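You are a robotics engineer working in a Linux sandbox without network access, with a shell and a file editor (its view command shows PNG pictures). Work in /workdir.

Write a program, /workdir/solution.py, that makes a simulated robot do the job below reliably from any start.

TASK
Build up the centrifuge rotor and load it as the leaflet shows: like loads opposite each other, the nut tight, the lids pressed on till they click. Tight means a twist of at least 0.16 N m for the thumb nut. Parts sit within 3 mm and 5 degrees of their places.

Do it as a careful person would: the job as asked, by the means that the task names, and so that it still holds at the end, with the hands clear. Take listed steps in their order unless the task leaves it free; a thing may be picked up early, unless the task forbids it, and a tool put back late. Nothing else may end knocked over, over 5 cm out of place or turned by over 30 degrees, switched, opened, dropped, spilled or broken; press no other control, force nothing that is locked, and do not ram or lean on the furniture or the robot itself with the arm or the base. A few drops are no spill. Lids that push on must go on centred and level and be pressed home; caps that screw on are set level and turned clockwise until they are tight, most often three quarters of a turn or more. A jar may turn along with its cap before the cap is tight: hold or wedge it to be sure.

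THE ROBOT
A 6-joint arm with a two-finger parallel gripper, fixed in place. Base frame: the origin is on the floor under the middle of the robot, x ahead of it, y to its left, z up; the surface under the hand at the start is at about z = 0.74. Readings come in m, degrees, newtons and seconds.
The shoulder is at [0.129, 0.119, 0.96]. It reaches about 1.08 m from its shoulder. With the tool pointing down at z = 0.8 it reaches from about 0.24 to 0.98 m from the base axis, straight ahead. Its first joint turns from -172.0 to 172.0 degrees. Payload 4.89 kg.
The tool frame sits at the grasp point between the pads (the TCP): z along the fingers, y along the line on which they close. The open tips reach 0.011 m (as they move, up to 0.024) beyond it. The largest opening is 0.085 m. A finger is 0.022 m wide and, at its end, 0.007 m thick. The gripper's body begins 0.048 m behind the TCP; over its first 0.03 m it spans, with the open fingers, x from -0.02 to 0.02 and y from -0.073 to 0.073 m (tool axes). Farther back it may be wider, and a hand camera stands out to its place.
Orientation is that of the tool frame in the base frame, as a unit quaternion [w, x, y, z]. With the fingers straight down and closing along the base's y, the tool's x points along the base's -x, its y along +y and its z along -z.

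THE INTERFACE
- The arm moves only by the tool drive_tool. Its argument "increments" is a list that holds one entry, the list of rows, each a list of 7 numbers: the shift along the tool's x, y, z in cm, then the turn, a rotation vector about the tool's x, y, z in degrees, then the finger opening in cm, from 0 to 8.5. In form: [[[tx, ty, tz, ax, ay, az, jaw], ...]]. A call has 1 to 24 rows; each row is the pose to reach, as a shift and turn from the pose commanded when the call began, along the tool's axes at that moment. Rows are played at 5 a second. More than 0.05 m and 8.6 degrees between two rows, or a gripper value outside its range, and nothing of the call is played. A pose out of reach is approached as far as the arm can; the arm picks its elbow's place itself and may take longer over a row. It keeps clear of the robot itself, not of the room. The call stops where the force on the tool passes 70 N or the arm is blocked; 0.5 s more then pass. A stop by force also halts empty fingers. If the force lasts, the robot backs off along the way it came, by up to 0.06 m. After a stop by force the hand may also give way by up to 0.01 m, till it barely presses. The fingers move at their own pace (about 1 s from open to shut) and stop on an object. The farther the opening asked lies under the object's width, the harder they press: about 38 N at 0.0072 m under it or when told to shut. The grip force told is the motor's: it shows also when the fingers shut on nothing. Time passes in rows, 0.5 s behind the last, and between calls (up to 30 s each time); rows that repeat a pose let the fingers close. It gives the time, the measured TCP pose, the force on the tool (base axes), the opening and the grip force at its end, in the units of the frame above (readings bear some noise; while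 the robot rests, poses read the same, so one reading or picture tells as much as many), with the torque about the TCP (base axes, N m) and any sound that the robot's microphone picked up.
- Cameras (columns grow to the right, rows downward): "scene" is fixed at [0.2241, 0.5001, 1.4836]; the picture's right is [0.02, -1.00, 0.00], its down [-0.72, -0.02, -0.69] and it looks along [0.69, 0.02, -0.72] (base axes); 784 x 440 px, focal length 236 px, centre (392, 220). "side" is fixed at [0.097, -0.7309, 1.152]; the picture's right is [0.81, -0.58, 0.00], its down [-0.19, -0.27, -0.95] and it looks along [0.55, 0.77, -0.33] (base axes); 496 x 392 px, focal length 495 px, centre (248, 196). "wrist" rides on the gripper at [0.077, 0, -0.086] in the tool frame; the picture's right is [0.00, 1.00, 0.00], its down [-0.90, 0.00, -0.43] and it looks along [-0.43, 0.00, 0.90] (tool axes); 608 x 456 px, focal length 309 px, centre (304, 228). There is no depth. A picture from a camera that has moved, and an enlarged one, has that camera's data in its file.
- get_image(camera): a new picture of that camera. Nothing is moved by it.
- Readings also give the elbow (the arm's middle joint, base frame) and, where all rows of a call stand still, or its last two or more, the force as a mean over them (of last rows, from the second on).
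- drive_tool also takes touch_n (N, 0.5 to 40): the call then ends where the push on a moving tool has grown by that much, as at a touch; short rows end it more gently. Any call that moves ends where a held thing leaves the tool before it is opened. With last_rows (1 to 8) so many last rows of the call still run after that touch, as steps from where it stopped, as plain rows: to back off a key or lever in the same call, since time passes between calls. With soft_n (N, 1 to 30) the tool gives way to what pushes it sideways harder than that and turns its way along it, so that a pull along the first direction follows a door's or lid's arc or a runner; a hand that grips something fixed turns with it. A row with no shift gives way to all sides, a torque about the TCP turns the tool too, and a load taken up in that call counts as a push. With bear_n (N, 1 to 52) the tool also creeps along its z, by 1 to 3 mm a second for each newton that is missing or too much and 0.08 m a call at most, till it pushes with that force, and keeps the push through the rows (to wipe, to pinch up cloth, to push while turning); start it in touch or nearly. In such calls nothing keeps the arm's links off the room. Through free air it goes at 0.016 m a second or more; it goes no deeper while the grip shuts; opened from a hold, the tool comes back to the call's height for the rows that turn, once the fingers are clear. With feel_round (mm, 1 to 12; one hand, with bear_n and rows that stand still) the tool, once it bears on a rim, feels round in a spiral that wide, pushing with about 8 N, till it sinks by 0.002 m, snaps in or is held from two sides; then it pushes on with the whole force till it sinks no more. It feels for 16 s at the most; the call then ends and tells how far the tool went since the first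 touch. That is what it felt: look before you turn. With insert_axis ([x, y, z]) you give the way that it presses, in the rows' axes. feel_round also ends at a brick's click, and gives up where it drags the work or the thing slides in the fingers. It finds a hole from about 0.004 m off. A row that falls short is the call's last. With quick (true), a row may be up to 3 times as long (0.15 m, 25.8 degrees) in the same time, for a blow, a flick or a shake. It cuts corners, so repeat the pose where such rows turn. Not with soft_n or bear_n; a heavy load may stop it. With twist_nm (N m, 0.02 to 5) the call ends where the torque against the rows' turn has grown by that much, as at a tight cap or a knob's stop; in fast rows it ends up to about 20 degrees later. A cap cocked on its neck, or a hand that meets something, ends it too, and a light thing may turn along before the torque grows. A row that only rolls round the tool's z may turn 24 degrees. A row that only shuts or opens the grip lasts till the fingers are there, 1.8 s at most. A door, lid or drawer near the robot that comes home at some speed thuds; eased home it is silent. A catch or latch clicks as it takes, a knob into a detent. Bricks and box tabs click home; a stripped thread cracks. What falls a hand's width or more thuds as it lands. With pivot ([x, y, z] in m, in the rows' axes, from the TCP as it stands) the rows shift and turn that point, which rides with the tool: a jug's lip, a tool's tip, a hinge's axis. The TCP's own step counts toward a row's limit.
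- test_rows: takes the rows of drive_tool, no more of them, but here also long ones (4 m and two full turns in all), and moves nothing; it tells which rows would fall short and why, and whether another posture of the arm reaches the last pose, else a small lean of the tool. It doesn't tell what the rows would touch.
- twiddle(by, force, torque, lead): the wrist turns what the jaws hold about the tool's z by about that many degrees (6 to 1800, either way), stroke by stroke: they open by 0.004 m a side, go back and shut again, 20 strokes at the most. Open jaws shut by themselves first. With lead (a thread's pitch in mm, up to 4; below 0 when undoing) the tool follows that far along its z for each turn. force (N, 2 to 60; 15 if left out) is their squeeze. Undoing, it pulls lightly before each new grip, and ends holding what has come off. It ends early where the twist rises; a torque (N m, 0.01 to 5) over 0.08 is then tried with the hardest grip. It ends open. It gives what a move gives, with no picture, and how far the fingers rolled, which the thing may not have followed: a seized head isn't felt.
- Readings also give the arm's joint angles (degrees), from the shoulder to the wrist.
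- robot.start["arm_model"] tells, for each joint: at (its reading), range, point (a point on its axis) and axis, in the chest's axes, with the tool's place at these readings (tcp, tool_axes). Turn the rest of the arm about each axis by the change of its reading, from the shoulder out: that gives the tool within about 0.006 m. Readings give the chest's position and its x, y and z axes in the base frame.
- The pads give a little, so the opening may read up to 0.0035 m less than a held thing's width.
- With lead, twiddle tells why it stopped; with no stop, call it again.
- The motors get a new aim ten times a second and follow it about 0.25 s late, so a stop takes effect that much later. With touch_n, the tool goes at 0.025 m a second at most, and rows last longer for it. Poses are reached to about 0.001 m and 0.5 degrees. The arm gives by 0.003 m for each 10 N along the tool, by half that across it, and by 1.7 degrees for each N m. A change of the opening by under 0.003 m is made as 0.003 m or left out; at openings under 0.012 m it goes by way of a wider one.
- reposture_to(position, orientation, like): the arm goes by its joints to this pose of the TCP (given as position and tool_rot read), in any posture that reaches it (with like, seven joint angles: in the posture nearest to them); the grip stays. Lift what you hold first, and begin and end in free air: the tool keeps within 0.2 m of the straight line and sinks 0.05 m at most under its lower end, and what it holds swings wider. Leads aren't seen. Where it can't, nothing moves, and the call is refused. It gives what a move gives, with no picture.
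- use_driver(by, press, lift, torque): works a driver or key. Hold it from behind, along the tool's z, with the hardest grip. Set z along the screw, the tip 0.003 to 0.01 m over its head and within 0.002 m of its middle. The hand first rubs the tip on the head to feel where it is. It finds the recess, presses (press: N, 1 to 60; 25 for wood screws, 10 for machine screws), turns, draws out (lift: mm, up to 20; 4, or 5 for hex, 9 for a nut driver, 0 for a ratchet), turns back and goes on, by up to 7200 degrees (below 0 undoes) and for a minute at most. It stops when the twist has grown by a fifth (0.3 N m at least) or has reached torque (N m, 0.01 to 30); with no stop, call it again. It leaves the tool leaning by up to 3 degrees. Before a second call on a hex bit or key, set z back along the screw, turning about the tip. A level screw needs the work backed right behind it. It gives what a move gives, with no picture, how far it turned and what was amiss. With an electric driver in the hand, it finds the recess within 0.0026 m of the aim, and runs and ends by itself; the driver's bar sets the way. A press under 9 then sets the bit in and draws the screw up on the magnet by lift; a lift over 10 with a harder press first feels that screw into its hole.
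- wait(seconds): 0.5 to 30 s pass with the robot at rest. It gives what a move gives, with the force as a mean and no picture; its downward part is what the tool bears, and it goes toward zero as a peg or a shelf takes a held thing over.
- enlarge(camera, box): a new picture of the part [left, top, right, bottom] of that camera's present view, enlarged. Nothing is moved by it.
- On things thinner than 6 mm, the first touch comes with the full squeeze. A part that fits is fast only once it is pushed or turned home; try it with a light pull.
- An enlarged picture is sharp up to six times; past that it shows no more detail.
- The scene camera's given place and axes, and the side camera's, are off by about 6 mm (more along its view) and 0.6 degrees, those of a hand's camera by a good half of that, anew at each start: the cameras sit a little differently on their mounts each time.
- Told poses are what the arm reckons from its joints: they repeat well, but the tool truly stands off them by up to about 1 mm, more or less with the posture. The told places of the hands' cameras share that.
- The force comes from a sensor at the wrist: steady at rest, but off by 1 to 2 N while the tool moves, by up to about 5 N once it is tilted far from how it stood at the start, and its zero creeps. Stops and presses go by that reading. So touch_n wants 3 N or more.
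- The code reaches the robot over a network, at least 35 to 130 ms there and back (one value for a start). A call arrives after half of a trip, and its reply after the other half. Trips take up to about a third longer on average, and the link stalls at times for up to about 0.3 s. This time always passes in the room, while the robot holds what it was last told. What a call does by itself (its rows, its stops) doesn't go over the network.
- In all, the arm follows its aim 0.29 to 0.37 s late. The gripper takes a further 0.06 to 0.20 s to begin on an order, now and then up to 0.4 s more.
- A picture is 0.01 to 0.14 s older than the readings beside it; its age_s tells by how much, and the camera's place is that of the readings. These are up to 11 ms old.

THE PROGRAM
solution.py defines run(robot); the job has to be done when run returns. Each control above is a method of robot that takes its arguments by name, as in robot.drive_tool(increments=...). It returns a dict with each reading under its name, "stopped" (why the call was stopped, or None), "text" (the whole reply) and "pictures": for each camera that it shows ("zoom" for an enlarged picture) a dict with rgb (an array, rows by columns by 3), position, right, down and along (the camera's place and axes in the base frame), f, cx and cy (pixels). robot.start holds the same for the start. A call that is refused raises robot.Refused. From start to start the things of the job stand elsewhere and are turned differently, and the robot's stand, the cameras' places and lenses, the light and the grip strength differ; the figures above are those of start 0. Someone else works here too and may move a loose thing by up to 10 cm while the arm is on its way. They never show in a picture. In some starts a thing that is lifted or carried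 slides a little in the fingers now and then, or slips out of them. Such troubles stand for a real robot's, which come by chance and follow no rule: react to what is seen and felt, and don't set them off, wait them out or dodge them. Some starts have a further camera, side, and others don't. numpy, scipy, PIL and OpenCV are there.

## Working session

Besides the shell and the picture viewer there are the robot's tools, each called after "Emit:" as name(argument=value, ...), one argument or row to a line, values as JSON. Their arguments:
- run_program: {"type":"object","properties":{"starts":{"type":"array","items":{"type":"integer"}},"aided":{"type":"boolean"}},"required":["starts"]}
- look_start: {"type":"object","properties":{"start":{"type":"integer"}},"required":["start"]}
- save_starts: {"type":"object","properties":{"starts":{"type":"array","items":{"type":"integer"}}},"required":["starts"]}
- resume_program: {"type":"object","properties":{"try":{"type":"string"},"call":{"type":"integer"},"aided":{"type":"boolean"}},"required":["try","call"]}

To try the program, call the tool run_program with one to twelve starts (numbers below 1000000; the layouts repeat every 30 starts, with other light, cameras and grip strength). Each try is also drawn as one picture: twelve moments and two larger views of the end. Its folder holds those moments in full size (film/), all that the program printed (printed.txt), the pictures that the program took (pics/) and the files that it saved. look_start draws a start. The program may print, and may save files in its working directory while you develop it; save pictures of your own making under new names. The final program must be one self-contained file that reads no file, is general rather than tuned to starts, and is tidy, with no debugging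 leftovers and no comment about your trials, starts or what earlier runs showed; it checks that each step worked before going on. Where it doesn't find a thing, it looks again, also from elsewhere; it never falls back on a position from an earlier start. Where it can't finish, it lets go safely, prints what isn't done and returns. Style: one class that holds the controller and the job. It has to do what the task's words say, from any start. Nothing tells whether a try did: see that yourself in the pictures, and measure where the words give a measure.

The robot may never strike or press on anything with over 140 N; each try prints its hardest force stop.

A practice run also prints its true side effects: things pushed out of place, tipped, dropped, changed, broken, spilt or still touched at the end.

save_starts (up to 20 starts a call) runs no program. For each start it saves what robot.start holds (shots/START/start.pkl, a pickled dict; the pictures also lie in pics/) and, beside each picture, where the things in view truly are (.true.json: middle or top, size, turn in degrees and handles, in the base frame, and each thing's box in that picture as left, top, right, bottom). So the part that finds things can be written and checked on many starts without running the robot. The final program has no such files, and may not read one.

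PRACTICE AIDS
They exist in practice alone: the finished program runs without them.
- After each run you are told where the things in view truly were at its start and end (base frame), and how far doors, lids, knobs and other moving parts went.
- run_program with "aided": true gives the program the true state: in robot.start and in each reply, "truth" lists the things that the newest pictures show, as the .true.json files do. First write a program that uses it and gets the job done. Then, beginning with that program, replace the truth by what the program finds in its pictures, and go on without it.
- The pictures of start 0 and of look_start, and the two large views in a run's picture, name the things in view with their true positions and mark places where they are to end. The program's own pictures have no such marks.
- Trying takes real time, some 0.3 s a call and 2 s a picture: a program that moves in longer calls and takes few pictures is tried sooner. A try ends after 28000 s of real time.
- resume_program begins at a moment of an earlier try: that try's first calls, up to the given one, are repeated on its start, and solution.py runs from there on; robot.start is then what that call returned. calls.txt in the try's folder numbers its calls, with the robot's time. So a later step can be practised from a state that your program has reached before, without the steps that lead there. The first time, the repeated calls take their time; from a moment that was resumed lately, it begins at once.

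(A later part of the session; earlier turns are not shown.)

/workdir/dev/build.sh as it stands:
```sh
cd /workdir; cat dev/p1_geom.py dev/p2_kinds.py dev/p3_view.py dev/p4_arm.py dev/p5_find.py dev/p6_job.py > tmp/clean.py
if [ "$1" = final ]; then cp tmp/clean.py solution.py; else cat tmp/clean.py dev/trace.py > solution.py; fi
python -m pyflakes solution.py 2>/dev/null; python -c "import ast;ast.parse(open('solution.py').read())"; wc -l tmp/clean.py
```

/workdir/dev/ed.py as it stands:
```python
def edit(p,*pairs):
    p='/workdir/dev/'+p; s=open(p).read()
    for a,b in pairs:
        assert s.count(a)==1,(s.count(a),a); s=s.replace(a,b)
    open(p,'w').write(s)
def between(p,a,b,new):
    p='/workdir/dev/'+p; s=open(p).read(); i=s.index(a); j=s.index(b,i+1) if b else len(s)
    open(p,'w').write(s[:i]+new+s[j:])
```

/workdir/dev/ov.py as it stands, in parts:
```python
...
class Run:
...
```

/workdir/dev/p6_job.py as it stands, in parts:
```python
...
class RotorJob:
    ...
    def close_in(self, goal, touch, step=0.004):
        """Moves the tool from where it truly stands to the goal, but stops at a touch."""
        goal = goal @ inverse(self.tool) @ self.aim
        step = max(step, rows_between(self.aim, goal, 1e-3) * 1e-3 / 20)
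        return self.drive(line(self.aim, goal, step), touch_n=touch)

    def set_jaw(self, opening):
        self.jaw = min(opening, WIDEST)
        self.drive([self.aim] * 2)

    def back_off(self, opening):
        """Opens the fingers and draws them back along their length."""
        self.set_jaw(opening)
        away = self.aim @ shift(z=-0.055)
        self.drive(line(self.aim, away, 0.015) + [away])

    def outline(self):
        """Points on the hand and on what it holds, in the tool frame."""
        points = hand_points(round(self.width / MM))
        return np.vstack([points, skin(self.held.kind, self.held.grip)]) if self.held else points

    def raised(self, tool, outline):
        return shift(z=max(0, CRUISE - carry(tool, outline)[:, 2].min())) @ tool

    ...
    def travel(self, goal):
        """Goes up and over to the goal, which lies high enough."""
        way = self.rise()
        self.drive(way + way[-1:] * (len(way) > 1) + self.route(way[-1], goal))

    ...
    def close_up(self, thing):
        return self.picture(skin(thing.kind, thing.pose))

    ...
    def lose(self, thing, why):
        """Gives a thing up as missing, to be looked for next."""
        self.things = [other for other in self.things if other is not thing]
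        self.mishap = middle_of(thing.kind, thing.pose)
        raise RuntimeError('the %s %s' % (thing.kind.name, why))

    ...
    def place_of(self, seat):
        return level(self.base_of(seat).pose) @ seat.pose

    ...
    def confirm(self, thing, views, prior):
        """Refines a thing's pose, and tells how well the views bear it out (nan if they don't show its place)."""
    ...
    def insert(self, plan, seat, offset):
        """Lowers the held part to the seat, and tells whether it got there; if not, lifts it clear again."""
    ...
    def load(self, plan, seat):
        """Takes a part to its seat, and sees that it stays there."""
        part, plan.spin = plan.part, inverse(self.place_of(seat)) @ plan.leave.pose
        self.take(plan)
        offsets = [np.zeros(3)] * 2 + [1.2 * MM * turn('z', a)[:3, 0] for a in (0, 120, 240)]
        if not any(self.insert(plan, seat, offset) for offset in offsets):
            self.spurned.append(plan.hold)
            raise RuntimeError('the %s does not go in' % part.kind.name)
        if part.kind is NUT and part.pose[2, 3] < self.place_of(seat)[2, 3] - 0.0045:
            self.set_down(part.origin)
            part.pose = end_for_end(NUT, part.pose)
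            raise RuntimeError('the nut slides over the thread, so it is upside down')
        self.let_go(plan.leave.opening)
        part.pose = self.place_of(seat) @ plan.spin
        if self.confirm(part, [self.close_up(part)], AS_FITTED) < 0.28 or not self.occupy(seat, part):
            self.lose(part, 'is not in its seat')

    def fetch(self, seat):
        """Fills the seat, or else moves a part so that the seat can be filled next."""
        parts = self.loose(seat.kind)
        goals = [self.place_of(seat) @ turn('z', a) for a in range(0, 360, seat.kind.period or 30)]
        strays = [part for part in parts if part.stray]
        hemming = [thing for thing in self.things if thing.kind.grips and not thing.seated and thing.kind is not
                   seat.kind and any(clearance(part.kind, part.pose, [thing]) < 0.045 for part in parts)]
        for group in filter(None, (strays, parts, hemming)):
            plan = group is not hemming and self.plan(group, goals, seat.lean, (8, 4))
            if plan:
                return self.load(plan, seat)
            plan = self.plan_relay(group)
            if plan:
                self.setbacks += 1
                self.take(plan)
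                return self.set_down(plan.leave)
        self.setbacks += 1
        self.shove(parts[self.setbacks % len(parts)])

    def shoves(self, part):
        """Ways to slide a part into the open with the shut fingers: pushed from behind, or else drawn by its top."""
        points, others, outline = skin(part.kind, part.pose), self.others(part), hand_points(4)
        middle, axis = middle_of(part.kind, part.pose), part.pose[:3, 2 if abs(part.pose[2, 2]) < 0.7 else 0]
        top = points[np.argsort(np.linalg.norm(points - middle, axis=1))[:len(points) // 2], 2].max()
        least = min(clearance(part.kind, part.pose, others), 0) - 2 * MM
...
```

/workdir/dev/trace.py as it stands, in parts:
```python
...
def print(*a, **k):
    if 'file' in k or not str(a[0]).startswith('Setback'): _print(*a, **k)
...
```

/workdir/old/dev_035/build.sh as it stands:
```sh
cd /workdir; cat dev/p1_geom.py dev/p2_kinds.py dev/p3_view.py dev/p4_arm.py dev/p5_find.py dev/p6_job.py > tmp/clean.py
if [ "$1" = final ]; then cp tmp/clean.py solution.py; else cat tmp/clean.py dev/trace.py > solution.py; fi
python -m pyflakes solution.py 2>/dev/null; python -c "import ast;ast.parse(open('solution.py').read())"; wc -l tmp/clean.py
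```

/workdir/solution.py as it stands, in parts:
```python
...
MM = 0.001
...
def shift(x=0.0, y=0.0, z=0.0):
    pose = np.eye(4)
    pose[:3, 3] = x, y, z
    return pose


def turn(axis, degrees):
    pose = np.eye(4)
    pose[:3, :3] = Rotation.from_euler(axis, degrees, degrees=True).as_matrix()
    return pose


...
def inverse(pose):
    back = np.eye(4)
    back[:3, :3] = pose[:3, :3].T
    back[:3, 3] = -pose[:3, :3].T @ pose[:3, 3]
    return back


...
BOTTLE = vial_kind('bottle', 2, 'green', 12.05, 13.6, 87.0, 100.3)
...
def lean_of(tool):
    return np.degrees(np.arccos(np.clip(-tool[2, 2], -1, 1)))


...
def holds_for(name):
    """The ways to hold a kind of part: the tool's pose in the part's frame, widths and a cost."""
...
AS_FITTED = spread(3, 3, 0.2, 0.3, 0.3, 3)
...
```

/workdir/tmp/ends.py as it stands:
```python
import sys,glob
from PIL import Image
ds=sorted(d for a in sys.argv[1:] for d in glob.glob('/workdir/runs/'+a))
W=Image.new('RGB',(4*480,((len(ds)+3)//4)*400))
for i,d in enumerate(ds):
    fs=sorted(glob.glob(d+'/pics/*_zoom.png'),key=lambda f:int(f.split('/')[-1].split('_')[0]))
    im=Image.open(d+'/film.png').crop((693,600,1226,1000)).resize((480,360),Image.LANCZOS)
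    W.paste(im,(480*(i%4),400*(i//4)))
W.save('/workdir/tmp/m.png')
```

```bash
cd /workdir; cp -r dev old/dev_038; python3 - <<'EOF'
import sys; sys.path.insert(0,'dev')
from ed import *
edit('p6_job.py',
("""            self.lose(part, 'is not in its seat')
""",'''            self.lose(part, 'is not in its seat')
        if part.kind is BOTTLE:
            self.balance(seat)

    def balance(self, seat):
        """Sets a bottle anew for as long as it stands so far off the middle that its bucket hangs askew."""
        part, place, aside = seat.part, self.place_of(seat), 0.0
        hold = min(holds_for(part.kind.name), key=lambda hold: hold.cost + lean_of(hold.tool))
        for _ in range(4):
            off = (inverse(place) @ part.pose)[1, 3]
            stance = self.stance(part, [place @ turn('z', a) for a in (90, -90)], hold, hold.openings, seat.lean)
            if abs(off) < 1.5 * MM or stance.cost == np.inf:
                return
            print('Setback: the bucket hangs askew under its bottle.')
            aside -= off / 5
            tool, self.jaw = shift(*aside * place[:3, 1]) @ stance.tool, stance.opening
            self.travel(self.raised(tool @ shift(z=-0.055), self.outline()))
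            self.close_in(tool @ shift(z=-0.025), 5)
            if not self.close_in(tool, 5):
                self.set_jaw((hold.width - 10) * MM)
                self.close_in(shift(z=0.006) @ tool, 8)
                self.close_in(shift(z=-0.004) @ tool, 6, 0.0015)
            self.back_off(stance.opening)
            part.pose = stance.pose
            self.confirm(part, [self.close_up(part)], AS_FITTED)
'''))
EOF
sh dev/build.sh final; awk 'length>120' solution.py; cat > tmp/tb.py <<'EOF'
import sys; sys.path.insert(0,'/workdir/dev')
from ov import *
for name in ('034_start136','034_start138','034_start139','033_start130','032_start122','032_start125'):
  r=Run(name); L=[l.split() for l in open(r.dir+'/log.txt') if '======== lid 16' in l]
  job=r.job('a'+L[0][1])
  class R(Fake):
    def drive_tool(s,increments,**k):
        rows=np.array(increments[0]); assert len(rows)<=24 and 0<=rows[:,6].min() and rows[:,6].max()<=8.5
        st=np.diff(np.vstack([np.zeros(7),rows]),axis=0); assert np.linalg.norm(st[:,:3],axis=1).max()<5 and (np.linalg.norm(st[:,3:6],axis=1).max()<8.6 or np.abs(st[:,:5]).max()<1e-3),st
        T=job.aim@shift(*rows[-1,:3]/100); T[:3,:3]=job.aim[:3,:3]@Rotation.from_rotvec(np.radians(rows[-1,3:6])).as_matrix(); q=Rotation.from_matrix(T[:3,:3]).as_quat()
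        log.append('%d:%s j%.1f'%(len(rows),(1e3*(inverse(place)@T)[:3,3]).round(1).tolist(),rows[-1,6])); 
        return dict(position=T[:3,3],tool_rot=[q[3],*q[:3]],grip_width=max(rows[-1,6]/100,.027),stopped=None)
  job.robot=R(); job.close_up=lambda p:None; job.confirm=lambda *a:.7
  for i in (14,15):
    seat=job.seats[i]; place=job.place_of(seat); seat.part.pose=place@shift(y=.003); log=[]; t=time.time()
    job.balance(seat); print(name,i,'%.1fs'%(time.time()-t),'closing.radial %.2f'%(job.tool[:3,1]@place[:3,1]),log if name.endswith('136') else len(log))
EOF
python3 tmp/tb.py 2>&1 | grep -v Setback
```

```text
1701 tmp/clean.py
034_start136 14 1.0s closing.radial 1.00 ['5:[0.0, -0.6, 162.7] j4.5', '8:[0.0, -0.6, 132.7] j4.5', '7:[0.0, -0.6, 107.7] j4.5', '2:[0.0, -0.6, 107.7] j1.7', '2:[0.0, -0.6, 113.7] j1.7', '7:[0.0, -0.6, 103.7] j1.7', '2:[0.0, -0.6, 103.7] j4.5', '5:[0.0, -0.6, 158.7] j4.5']
034_start136 15 0.1s closing.radial 1.00 ['5:[-0.0, -0.6, 162.7] j4.5', '8:[0.0, -0.6, 132.7] j4.5', '7:[0.0, -0.6, 107.7] j4.5', '2:[0.0, -0.6, 107.7] j1.7', '2:[0.0, -0.6, 113.7] j1.7', '7:[0.0, -0.6, 103.7] j1.7', '2:[0.0, -0.6, 103.7] j4.5', '5:[0.0, -0.6, 158.7] j4.5']
034_start138 14 0.1s closing.radial 1.00 8
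034_start138 15 0.1s closing.radial 1.00 8
034_start139 14 0.1s closing.radial 1.00 8
034_start139 15 0.1s closing.radial 1.00 8
033_start130 14 0.1s closing.radial 1.00 8
033_start130 15 0.1s closing.radial 1.00 8
032_start122 14 0.1s closing.radial 1.00 8
032_start122 15 0.1s closing.radial 1.00 8
032_start125 14 0.1s closing.radial 1.00 8
032_start125 15 0.1s closing.radial 1.00 8
```

```bash
cd /workdir; cp solution.py old/final_041.py; for d in runs/039_* runs/038_*; do echo $d $(stat -c %y $d/solution.py | cut -c12-19) $(stat -c %y $(ls -tr $d/pics/*.png | head -1) | cut -c12-19) $(stat -c %y $d/film.png | cut -c12-19); done; for d in runs/034_*; do echo $d $(stat -c %y $(ls -tr $d/snap/* | head -1) | cut -c12-19) $(tail -1 $d/log.txt); done
```

```text
runs/039_start156 06:12:54 00:00:00 00:00:00
runs/039_start157 06:12:29 00:00:00 00:00:00
runs/039_start158 06:12:29 00:00:00 00:00:00
runs/039_start159 06:12:54 00:00:00 00:00:00
runs/039_start160 06:12:29 00:00:00 00:00:00
runs/039_start161 06:12:29 00:00:00 00:00:00
runs/039_start162 06:12:53 00:00:00 00:00:00
runs/038_start149 05:37:37 00:00:00 00:00:00
runs/038_start150 05:37:37 00:00:00 00:00:00
runs/038_start151 05:37:10 00:00:00 00:00:00
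runs/038_start152 05:37:09 00:00:00 00:00:00
runs/038_start153 05:37:09 00:00:00 00:00:00
runs/038_start154 05:37:09 00:00:00 00:00:00
runs/038_start155 05:37:37 00:00:00 00:00:00
runs/034_start135 02:51:09 1565 614 END clock 1182.0 cpu 116 rss 559 MB
runs/034_start136 02:51:09 1763 707 END clock 1301.6 cpu 157 rss 576 MB
runs/034_start137 02:51:09 1581 601 END clock 1130.8 cpu 114 rss 558 MB
runs/034_start138 02:51:09 1633 640 END clock 1159.3 cpu 114 rss 556 MB
runs/034_start139 02:51:31 2133 793 END clock 1426.6 cpu 326 rss 626 MB
runs/034_start140 02:51:33 2002 689 END clock 1317.5 cpu 301 rss 559 MB
runs/034_start141 02:51:31 2446 802 END clock 1544.3 cpu 489 rss 553 MB
```

```bash
free -m; cat /sys/fs/cgroup/memory.max /sys/fs/cgroup/memory.peak 2>/dev/null; swapon -s; cd /workdir; for b in 0{1,2,3}{0,1,2,3,4,5,6,7,8,9}; do n=$(ls -d runs/${b}_* 2>/dev/null | wc -l); [ $n -gt 7 ] && { echo $b $n; for d in runs/${b}_*; do echo "  $d $(stat -c %y $d/solution.py | cut -c12-19) $(tail -1 $d/log.txt 2>/dev/null| cut -c1-70)"; done; }; done
```

```text
               total        used        free      shared  buff/cache   available
Mem:            3984         344        3503          13         391        3640
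Swap:              0           0           0
bash: swapon: command not found
```

Emit:
run_program(
  starts=[163,164,165,166,167,168,169],
)

```text
start 163: the program ran to its end; ended at 1124 s after 614 calls; force stops 0; side effects: none; picture: runs/041_start163/film.png
truly, at the start (base frame, m): rotor stand middle [0.536, 0.2, 0.787], turned 100.0 degrees; centrifuge rotor middle [0.62, 0.578, 0.758], turned -171.0 degrees; rotor bucket middle [0.282, 0.135, 0.773], turned 103.0 degrees; tube adapter middle [0.334, 0.027, 0.776], turned 28.0 degrees; culture tube middle [0.427, -0.002, 0.795], turned -60.0 degrees; culture tube middle [0.452, -0.045, 0.795], turned -60.0 degrees; rotor bucket middle [0.521, 0.41, 0.773], turned -58.0 degrees; tube adapter middle [0.288, -0.3, 0.776], turned 116.0 degrees; culture tube middle [0.472, 0.024, 0.795], turned -60.0 degrees; culture tube middle [0.497, -0.019, 0.795], turned -60.0 degrees; rotor bucket middle [0.319, 0.319, 0.773], turned 133.0 degrees; tube adapter middle [0.747, -0.061, 0.776], turned 24.0 degrees; specimen bottle middle [0.594, -0.026, 0.79], turned 142.0 degrees; rotor bucket middle [0.352, 0.532, 0.773], turned 161.0 degrees; tube adapter middle [0.384, 0.181, 0.776], turned 2.0 degrees; specimen bottle middle [0.603, -0.294, 0.79], turned -78.0 degrees
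truly, at the end (base frame, m): rotor stand middle [0.536, 0.2, 0.787], turned 100.0 degrees; centrifuge rotor middle [0.536, 0.2, 0.804], turned -170.0 degrees; rotor bucket middle [0.525, 0.265, 0.785], turned 10.0 degrees; tube adapter middle [0.601, 0.212, 0.792], turned -80.0 degrees; culture tube middle [0.602, 0.199, 0.812], turned -116.0 degrees; culture tube middle [0.598, 0.224, 0.812], turned -36.0 degrees; rotor bucket middle [0.547, 0.135, 0.785], turned 10.0 degrees; tube adapter middle [0.471, 0.189, 0.792], turned 100.0 degrees; culture tube middle [0.474, 0.177, 0.812], turned -127.0 degrees; culture tube middle [0.47, 0.201, 0.812], turned -53.0 degrees; rotor bucket middle [0.602, 0.212, 0.785], turned 100.0 degrees; tube adapter middle [0.525, 0.264, 0.792], turned -170.0 degrees; specimen bottle middle [0.524, 0.264, 0.812], turned 149.0 degrees; rotor bucket middle [0.471, 0.189, 0.785], turned 100.0 degrees; tube adapter middle [0.547, 0.134, 0.792], turned 10.0 degrees; specimen bottle middle [0.548, 0.134, 0.812], turned -34.0 degrees
Setback: the bucket slipped out of the fingers.
Setback: the bucket hangs askew under its bottle.
The rotor is built up and loaded.

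start 164: the program ran to its end; ended at 1221 s after 647 calls; force stops 0; side effects: none; picture: runs/041_start164/film.png
truly, at the start (base frame, m): rotor stand middle [0.681, 0.088, 0.787], turned -75.0 degrees; centrifuge rotor middle [0.798, 0.489, 0.758], turned -157.0 degrees; rotor bucket middle [0.595, 0.535, 0.773], turned 126.0 degrees; tube adapter middle [0.493, -0.064, 0.776], turned -110.0 degrees; culture tube middle [0.732, -0.114, 0.795], turned -97.0 degrees; culture tube middle [0.726, -0.164, 0.795], turned -97.0 degrees; rotor bucket middle [0.763, 0.263, 0.773], turned -49.0 degrees; tube adapter middle [0.511, 0.092, 0.776], turned -58.0 degrees; culture tube middle [0.783, -0.12, 0.795], turned -97.0 degrees; culture tube middle [0.777, -0.17, 0.795], turned -97.0 degrees; rotor bucket middle [0.567, 0.332, 0.773], turned 145.0 degrees; tube adapter middle [0.605, -0.082, 0.776], turned 34.0 degrees; specimen bottle middle [0.682, -0.296, 0.79], turned 159.0 degrees; rotor bucket middle [0.507, 0.192, 0.773], turned -32.0 degrees; tube adapter middle [0.615, -0.163, 0.776], turned 161.0 degrees; specimen bottle middle [0.651, -0.243, 0.79], turned 76.0 degrees
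truly, at the end (base frame, m): rotor stand middle [0.681, 0.088, 0.787], turned -75.0 degrees; centrifuge rotor middle [0.681, 0.088, 0.804], turned -165.0 degrees; rotor bucket middle [0.663, 0.152, 0.785], turned -165.0 degrees; tube adapter middle [0.744, 0.106, 0.792], turned -75.0 degrees; culture tube middle [0.745, 0.094, 0.812], turned -142.0 degrees; culture tube middle [0.615, 0.084, 0.812], turned -44.0 degrees; rotor bucket middle [0.617, 0.071, 0.785], turned -75.0 degrees; tube adapter middle [0.617, 0.071, 0.792], turned -75.0 degrees; culture tube middle [0.622, 0.06, 0.812], turned -112.0 degrees; culture tube middle [0.74, 0.118, 0.812], turned -79.0 degrees; rotor bucket middle [0.744, 0.106, 0.785], turned 105.0 degrees; tube adapter middle [0.663, 0.153, 0.792], turned 15.0 degrees; specimen bottle middle [0.696, 0.024, 0.812], turned 175.0 degrees; rotor bucket middle [0.697, 0.024, 0.785], turned 15.0 degrees; tube adapter middle [0.697, 0.024, 0.792], turned -165.0 degrees; specimen bottle middle [0.663, 0.153, 0.812], turned 116.0 degrees
Setback: the bucket hangs askew under its bottle.
Setback: the bucket hangs askew under its bottle.
The rotor is built up and loaded.

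start 165: the program ran to its end; ended at 1238 s after 660 calls; force stops 0; side effects: none; picture: runs/041_start165/film.png
truly, at the start (base frame, m): rotor stand middle [0.56, 0.308, 0.787], turned 92.0 degrees; centrifuge rotor middle [0.702, 0.606, 0.758], turned -157.0 degrees; rotor bucket middle [0.464, 0.466, 0.773], turned 118.0 degrees; tube adapter middle [0.438, 0.129, 0.776], turned 156.0 degrees; culture tube middle [0.715, 0.137, 0.795], turned -102.0 degrees; culture tube middle [0.705, 0.088, 0.795], turned -102.0 degrees; rotor bucket middle [0.512, 0.604, 0.773], turned -157.0 degrees; tube adapter middle [0.675, -0.077, 0.776], turned -82.0 degrees; culture tube middle [0.766, 0.126, 0.795], turned -102.0 degrees; culture tube middle [0.756, 0.077, 0.795], turned -102.0 degrees; rotor bucket middle [0.733, 0.432, 0.773], turned -152.0 degrees; tube adapter middle [0.532, 0.045, 0.776], turned -3.0 degrees; specimen bottle middle [0.598, 0.097, 0.79], turned 169.0 degrees; rotor bucket middle [0.444, 0.708, 0.773], turned -107.0 degrees; tube adapter middle [0.852, -0.174, 0.776], turned 154.0 degrees; specimen bottle middle [0.744, 0.217, 0.79], turned -166.0 degrees
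truly, at the end (base frame, m): rotor stand middle [0.56, 0.308, 0.787], turned 92.0 degrees; centrifuge rotor middle [0.56, 0.308, 0.804], turned -177.0 degrees; rotor bucket middle [0.564, 0.242, 0.785], turned 3.0 degrees; tube adapter middle [0.494, 0.306, 0.792], turned -87.0 degrees; culture tube middle [0.627, 0.324, 0.812], turned 5.0 degrees; culture tube middle [0.496, 0.293, 0.812], turned -106.0 degrees; rotor bucket middle [0.626, 0.311, 0.785], turned -87.0 degrees; tube adapter middle [0.626, 0.311, 0.792], turned 92.0 degrees; culture tube middle [0.628, 0.298, 0.812], turned -93.0 degrees; culture tube middle [0.495, 0.318, 0.812], turned -40.0 degrees; rotor bucket middle [0.557, 0.374, 0.785], turned -177.0 degrees; tube adapter middle [0.558, 0.375, 0.792], turned 3.0 degrees; specimen bottle middle [0.558, 0.376, 0.812], turned -166.0 degrees; rotor bucket middle [0.494, 0.306, 0.785], turned -87.0 degrees; tube adapter middle [0.563, 0.241, 0.792], turned -177.0 degrees; specimen bottle middle [0.563, 0.24, 0.812], turned -178.0 degrees
Setback: the bucket is not where it was.
Setback: the bucket hangs askew under its bottle.
Setback: the bucket hangs askew under its bottle.
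Setback: the bucket hangs askew under its bottle.
The rotor is built up and loaded.

start 166: the program ran to its end; ended at 1145 s after 623 calls; force stops 0; side effects: none; picture: runs/041_start166/film.png
truly, at the start (base frame, m): rotor stand middle [0.703, 0.246, 0.787], turned -79.0 degrees; centrifuge rotor middle [0.783, 0.645, 0.758], turned 23.0 degrees; rotor bucket middle [0.545, 0.13, 0.773], turned -101.0 degrees; tube adapter middle [0.456, 0.039, 0.776], turned 2.0 degrees; culture tube middle [0.664, 0.06, 0.795], turned -90.0 degrees; culture tube middle [0.664, 0.01, 0.795], turned -90.0 degrees; rotor bucket middle [0.515, 0.71, 0.773], turned 170.0 degrees; tube adapter middle [0.48, -0.019, 0.776], turned -6.0 degrees; culture tube middle [0.716, 0.06, 0.795], turned -90.0 degrees; culture tube middle [0.716, 0.01, 0.795], turned -90.0 degrees; rotor bucket middle [0.725, 0.425, 0.773], turned -111.0 degrees; tube adapter middle [0.564, 0.039, 0.776], turned 70.0 degrees; specimen bottle middle [0.829, 0.085, 0.79], turned 74.0 degrees; rotor bucket middle [0.544, 0.541, 0.773], turned 18.0 degrees; tube adapter middle [0.544, 0.224, 0.776], turned 29.0 degrees; specimen bottle middle [0.605, -0.041, 0.79], turned -138.0 degrees
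truly, at the end (base frame, m): rotor stand middle [0.703, 0.246, 0.787], turned -79.0 degrees; centrifuge rotor middle [0.703, 0.246, 0.804], turned 11.0 degrees; rotor bucket middle [0.716, 0.18, 0.785], turned -169.0 degrees; tube adapter middle [0.639, 0.234, 0.792], turned 102.0 degrees; culture tube middle [0.637, 0.247, 0.812], turned -135.0 degrees; culture tube middle [0.767, 0.27, 0.812], turned -71.0 degrees; rotor bucket middle [0.69, 0.311, 0.785], turned -169.0 degrees; tube adapter middle [0.769, 0.258, 0.792], turned -79.0 degrees; culture tube middle [0.642, 0.222, 0.812], turned -41.0 degrees; culture tube middle [0.772, 0.245, 0.812], turned -157.0 degrees; rotor bucket middle [0.768, 0.258, 0.785], turned 101.0 degrees; tube adapter middle [0.69, 0.311, 0.792], turned 11.0 degrees; specimen bottle middle [0.716, 0.182, 0.812], turned 88.0 degrees; rotor bucket middle [0.638, 0.233, 0.785], turned -79.0 degrees; tube adapter middle [0.716, 0.181, 0.792], turned 11.0 degrees; specimen bottle middle [0.689, 0.311, 0.812], turned -103.0 degrees
Setback: the bucket hangs askew under its bottle.
Setback: the bucket hangs askew under its bottle.
The rotor is built up and loaded.

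start 167: the program ran to its end; ended at 1246 s after 692 calls; force stops 0; side effects: none; picture: runs/041_start167/film.png
truly, at the start (base frame, m): rotor stand middle [0.439, 0.275, 0.787], turned -15.0 degrees; centrifuge rotor middle [0.736, 0.595, 0.758], turned -23.0 degrees; rotor bucket middle [0.643, 0.356, 0.773], turned 88.0 degrees; tube adapter middle [0.342, 0.059, 0.776], turned -153.0 degrees; culture tube middle [0.564, 0.06, 0.795], turned -90.0 degrees; culture tube middle [0.564, 0.01, 0.795], turned -90.0 degrees; rotor bucket middle [0.441, 0.603, 0.773], turned 49.0 degrees; tube adapter middle [0.442, -0.006, 0.776], turned -177.0 degrees; culture tube middle [0.616, 0.06, 0.795], turned -90.0 degrees; culture tube middle [0.616, 0.01, 0.795], turned -90.0 degrees; rotor bucket middle [0.433, 0.434, 0.773], turned -168.0 degrees; tube adapter middle [0.344, -0.181, 0.776], turned -43.0 degrees; specimen bottle middle [0.663, -0.117, 0.79], turned 25.0 degrees; rotor bucket middle [0.551, 0.493, 0.773], turned 166.0 degrees; tube adapter middle [0.745, -0.07, 0.776], turned -93.0 degrees; specimen bottle middle [0.621, 0.187, 0.79], turned -140.0 degrees
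truly, at the end (base frame, m): rotor stand middle [0.439, 0.275, 0.787], turned -15.0 degrees; centrifuge rotor middle [0.439, 0.275, 0.804], turned -105.0 degrees; rotor bucket middle [0.422, 0.211, 0.785], turned -15.0 degrees; tube adapter middle [0.502, 0.258, 0.792], turned -105.0 degrees; culture tube middle [0.504, 0.27, 0.812], turned -8.0 degrees; culture tube middle [0.498, 0.246, 0.812], turned -22.0 degrees; rotor bucket middle [0.503, 0.258, 0.785], turned 75.0 degrees; tube adapter middle [0.375, 0.292, 0.792], turned -105.0 degrees; culture tube middle [0.371, 0.28, 0.812], turned -35.0 degrees; culture tube middle [0.377, 0.305, 0.812], turned 7.0 degrees; rotor bucket middle [0.457, 0.339, 0.785], turned 165.0 degrees; tube adapter middle [0.458, 0.339, 0.792], turned -15.0 degrees; specimen bottle middle [0.422, 0.212, 0.812], turned 83.0 degrees; rotor bucket middle [0.376, 0.293, 0.785], turned -105.0 degrees; tube adapter middle [0.422, 0.211, 0.792], turned -15.0 degrees; specimen bottle middle [0.458, 0.34, 0.812], turned -118.0 degrees
Setback: the nut slipped out of the fingers.
Setback: the bucket hangs askew under its bottle.
Setback: the bucket hangs askew under its bottle.
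Setback: the bucket hangs askew under its bottle.
Setback: the bucket hangs askew under its bottle.
Setback: the bucket hangs askew under its bottle.
Setback: the lid is not where it was.
The rotor is built up and loaded.

start 168: the program ran to its end; ended at 1189 s after 639 calls; force stops 0; side effects: none; picture: runs/041_start168/film.png
truly, at the start (base frame, m): rotor stand middle [0.583, 0.189, 0.787], turned -178.0 degrees; centrifuge rotor middle [0.816, 0.501, 0.758], turned 71.0 degrees; rotor bucket middle [0.409, 0.414, 0.773], turned 147.0 degrees; tube adapter middle [0.736, 0.046, 0.776], turned -137.0 degrees; culture tube middle [0.664, -0.04, 0.795], turned -90.0 degrees; culture tube middle [0.664, -0.09, 0.795], turned -90.0 degrees; rotor bucket middle [0.465, 0.525, 0.773], turned -116.0 degrees; tube adapter middle [0.565, -0.386, 0.776], turned 10.0 degrees; culture tube middle [0.716, -0.04, 0.795], turned -90.0 degrees; culture tube middle [0.716, -0.09, 0.795], turned -90.0 degrees; rotor bucket middle [0.588, 0.039, 0.773], turned 14.0 degrees; tube adapter middle [0.432, -0.267, 0.776], turned -151.0 degrees; specimen bottle middle [0.496, -0.023, 0.79], turned 108.0 degrees; rotor bucket middle [0.639, 0.452, 0.773], turned -125.0 degrees; tube adapter middle [0.583, -0.05, 0.776], turned 178.0 degrees; specimen bottle middle [0.74, 0.186, 0.79], turned -39.0 degrees
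truly, at the end (base frame, m): rotor stand middle [0.583, 0.189, 0.787], turned -178.0 degrees; centrifuge rotor middle [0.583, 0.189, 0.804], turned 92.0 degrees; rotor bucket middle [0.586, 0.124, 0.785], turned -178.0 degrees; tube adapter middle [0.517, 0.187, 0.792], turned -88.0 degrees; culture tube middle [0.651, 0.179, 0.812], turned -71.0 degrees; culture tube middle [0.518, 0.199, 0.812], turned 69.0 degrees; rotor bucket middle [0.581, 0.255, 0.785], turned -178.0 degrees; tube adapter middle [0.649, 0.192, 0.792], turned 92.0 degrees; culture tube middle [0.518, 0.174, 0.812], turned -28.0 degrees; culture tube middle [0.65, 0.204, 0.812], turned 29.0 degrees; rotor bucket middle [0.649, 0.192, 0.785], turned 92.0 degrees; tube adapter middle [0.581, 0.256, 0.792], turned -178.0 degrees; specimen bottle middle [0.586, 0.123, 0.812], turned 139.0 degrees; rotor bucket middle [0.516, 0.187, 0.785], turned -88.0 degrees; tube adapter middle [0.585, 0.123, 0.792], turned -178.0 degrees; specimen bottle middle [0.581, 0.257, 0.812], turned -54.0 degrees
Setback: the bucket hangs askew under its bottle.
The rotor is built up and loaded.

start 169: the program ran to its end; ended at 1217 s after 636 calls; force stops 0; side effects: none; picture: runs/041_start169/film.png
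truly, at the start (base frame, m): rotor stand middle [0.409, 0.114, 0.787], turned 97.0 degrees; centrifuge rotor middle [0.638, 0.541, 0.758], turned -167.0 degrees; rotor bucket middle [0.366, 0.344, 0.773], turned -90.0 degrees; tube adapter middle [0.301, -0.149, 0.776], turned -167.0 degrees; culture tube middle [0.516, -0.04, 0.795], turned -92.0 degrees; culture tube middle [0.514, -0.09, 0.795], turned -92.0 degrees; rotor bucket middle [0.328, 0.55, 0.773], turned 51.0 degrees; tube adapter middle [0.503, -0.354, 0.776], turned -26.0 degrees; culture tube middle [0.568, -0.042, 0.795], turned -92.0 degrees; culture tube middle [0.566, -0.092, 0.795], turned -92.0 degrees; rotor bucket middle [0.584, 0.175, 0.773], turned 97.0 degrees; tube adapter middle [0.586, 0.04, 0.776], turned 100.0 degrees; specimen bottle middle [0.639, 0.03, 0.79], turned -83.0 degrees; rotor bucket middle [0.605, 0.332, 0.773], turned -84.0 degrees; tube adapter middle [0.339, -0.063, 0.776], turned -84.0 degrees; specimen bottle middle [0.666, -0.116, 0.79], turned -86.0 degrees
truly, at the end (base frame, m): rotor stand middle [0.409, 0.114, 0.787], turned 97.0 degrees; centrifuge rotor middle [0.409, 0.114, 0.804], turned -174.0 degrees; rotor bucket middle [0.474, 0.122, 0.785], turned 96.0 degrees; tube adapter middle [0.475, 0.122, 0.792], turned 96.0 degrees; culture tube middle [0.341, 0.12, 0.812], turned -44.0 degrees; culture tube middle [0.343, 0.095, 0.812], turned -145.0 degrees; rotor bucket middle [0.344, 0.107, 0.785], turned -84.0 degrees; tube adapter middle [0.343, 0.107, 0.792], turned -84.0 degrees; culture tube middle [0.474, 0.135, 0.812], turned -36.0 degrees; culture tube middle [0.477, 0.11, 0.812], turned -133.0 degrees; rotor bucket middle [0.402, 0.18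, 0.785], turned -174.0 degrees; tube adapter middle [0.415, 0.047, 0.792], turned 6.0 degrees; specimen bottle middle [0.403, 0.178, 0.812], turned -64.0 degrees; rotor bucket middle [0.415, 0.048, 0.785], turned -174.0 degrees; tube adapter middle [0.403, 0.179, 0.792], turned 6.0 degrees; specimen bottle middle [0.415, 0.048, 0.812], turned -73.0 degrees
Setback: the bucket hangs askew under its bottle.
Setback: the bucket hangs askew under its bottle.
The rotor is built up and loaded.
```

```bash
cd /workdir; python3 tmp/ends.py '041_*'; cmp solution.py runs/041_start163/solution.py && echo "solution.py is the file that was run"; grep -nE "open\(|pickle|truth|/workdir|start[0-9]|TODO|DEV" solution.py; grep -n "print(" solution.py; head -22 solution.py; grep -c "^class " solution.py
```

```text
solution.py is the file that was run
1542:            print('Setback: the bucket hangs askew under its bottle.')
1686:                print('Setback: %s.' % trouble)
1696:        print('Not fitted: %s.' % ', '.join('%d x %s' % (count, name) for name, count in undone.items())
"""Builds up a centrifuge rotor and loads it.

The hand camera surveys the table, and edge models of the parts are fitted to its pictures. Each part is then
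taken, measured in the fingers, lowered into its seat by touch and checked there. A part that is not where it
was, or that slips, is searched for and taken anew; one that lies awkwardly is first set down another way up.
"""
import collections
import contextlib
import functools
import itertools
from types import SimpleNamespace as Record

import cv2
import numpy as np
from scipy import ndimage, optimize
from scipy.spatial.transform import Rotation

MM = 0.001
TABLE = 0.74
WIDEST = 0.085
UP = np.array([0.0, 0.0, 1.0])

1
```

View /workdir/tmp/m.png

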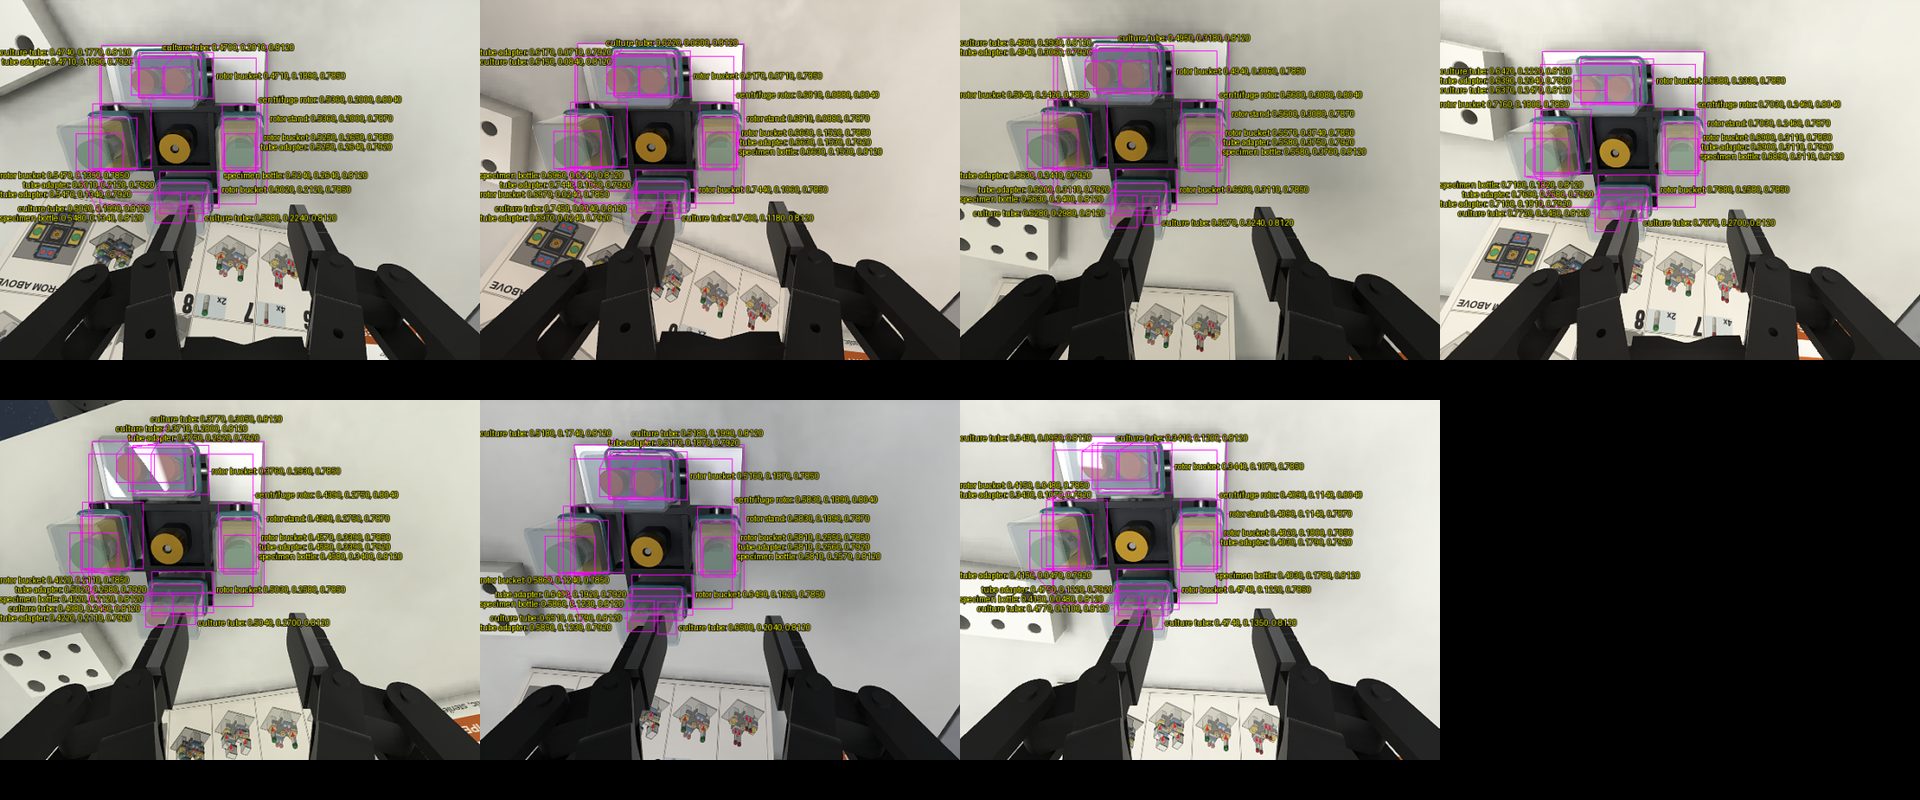

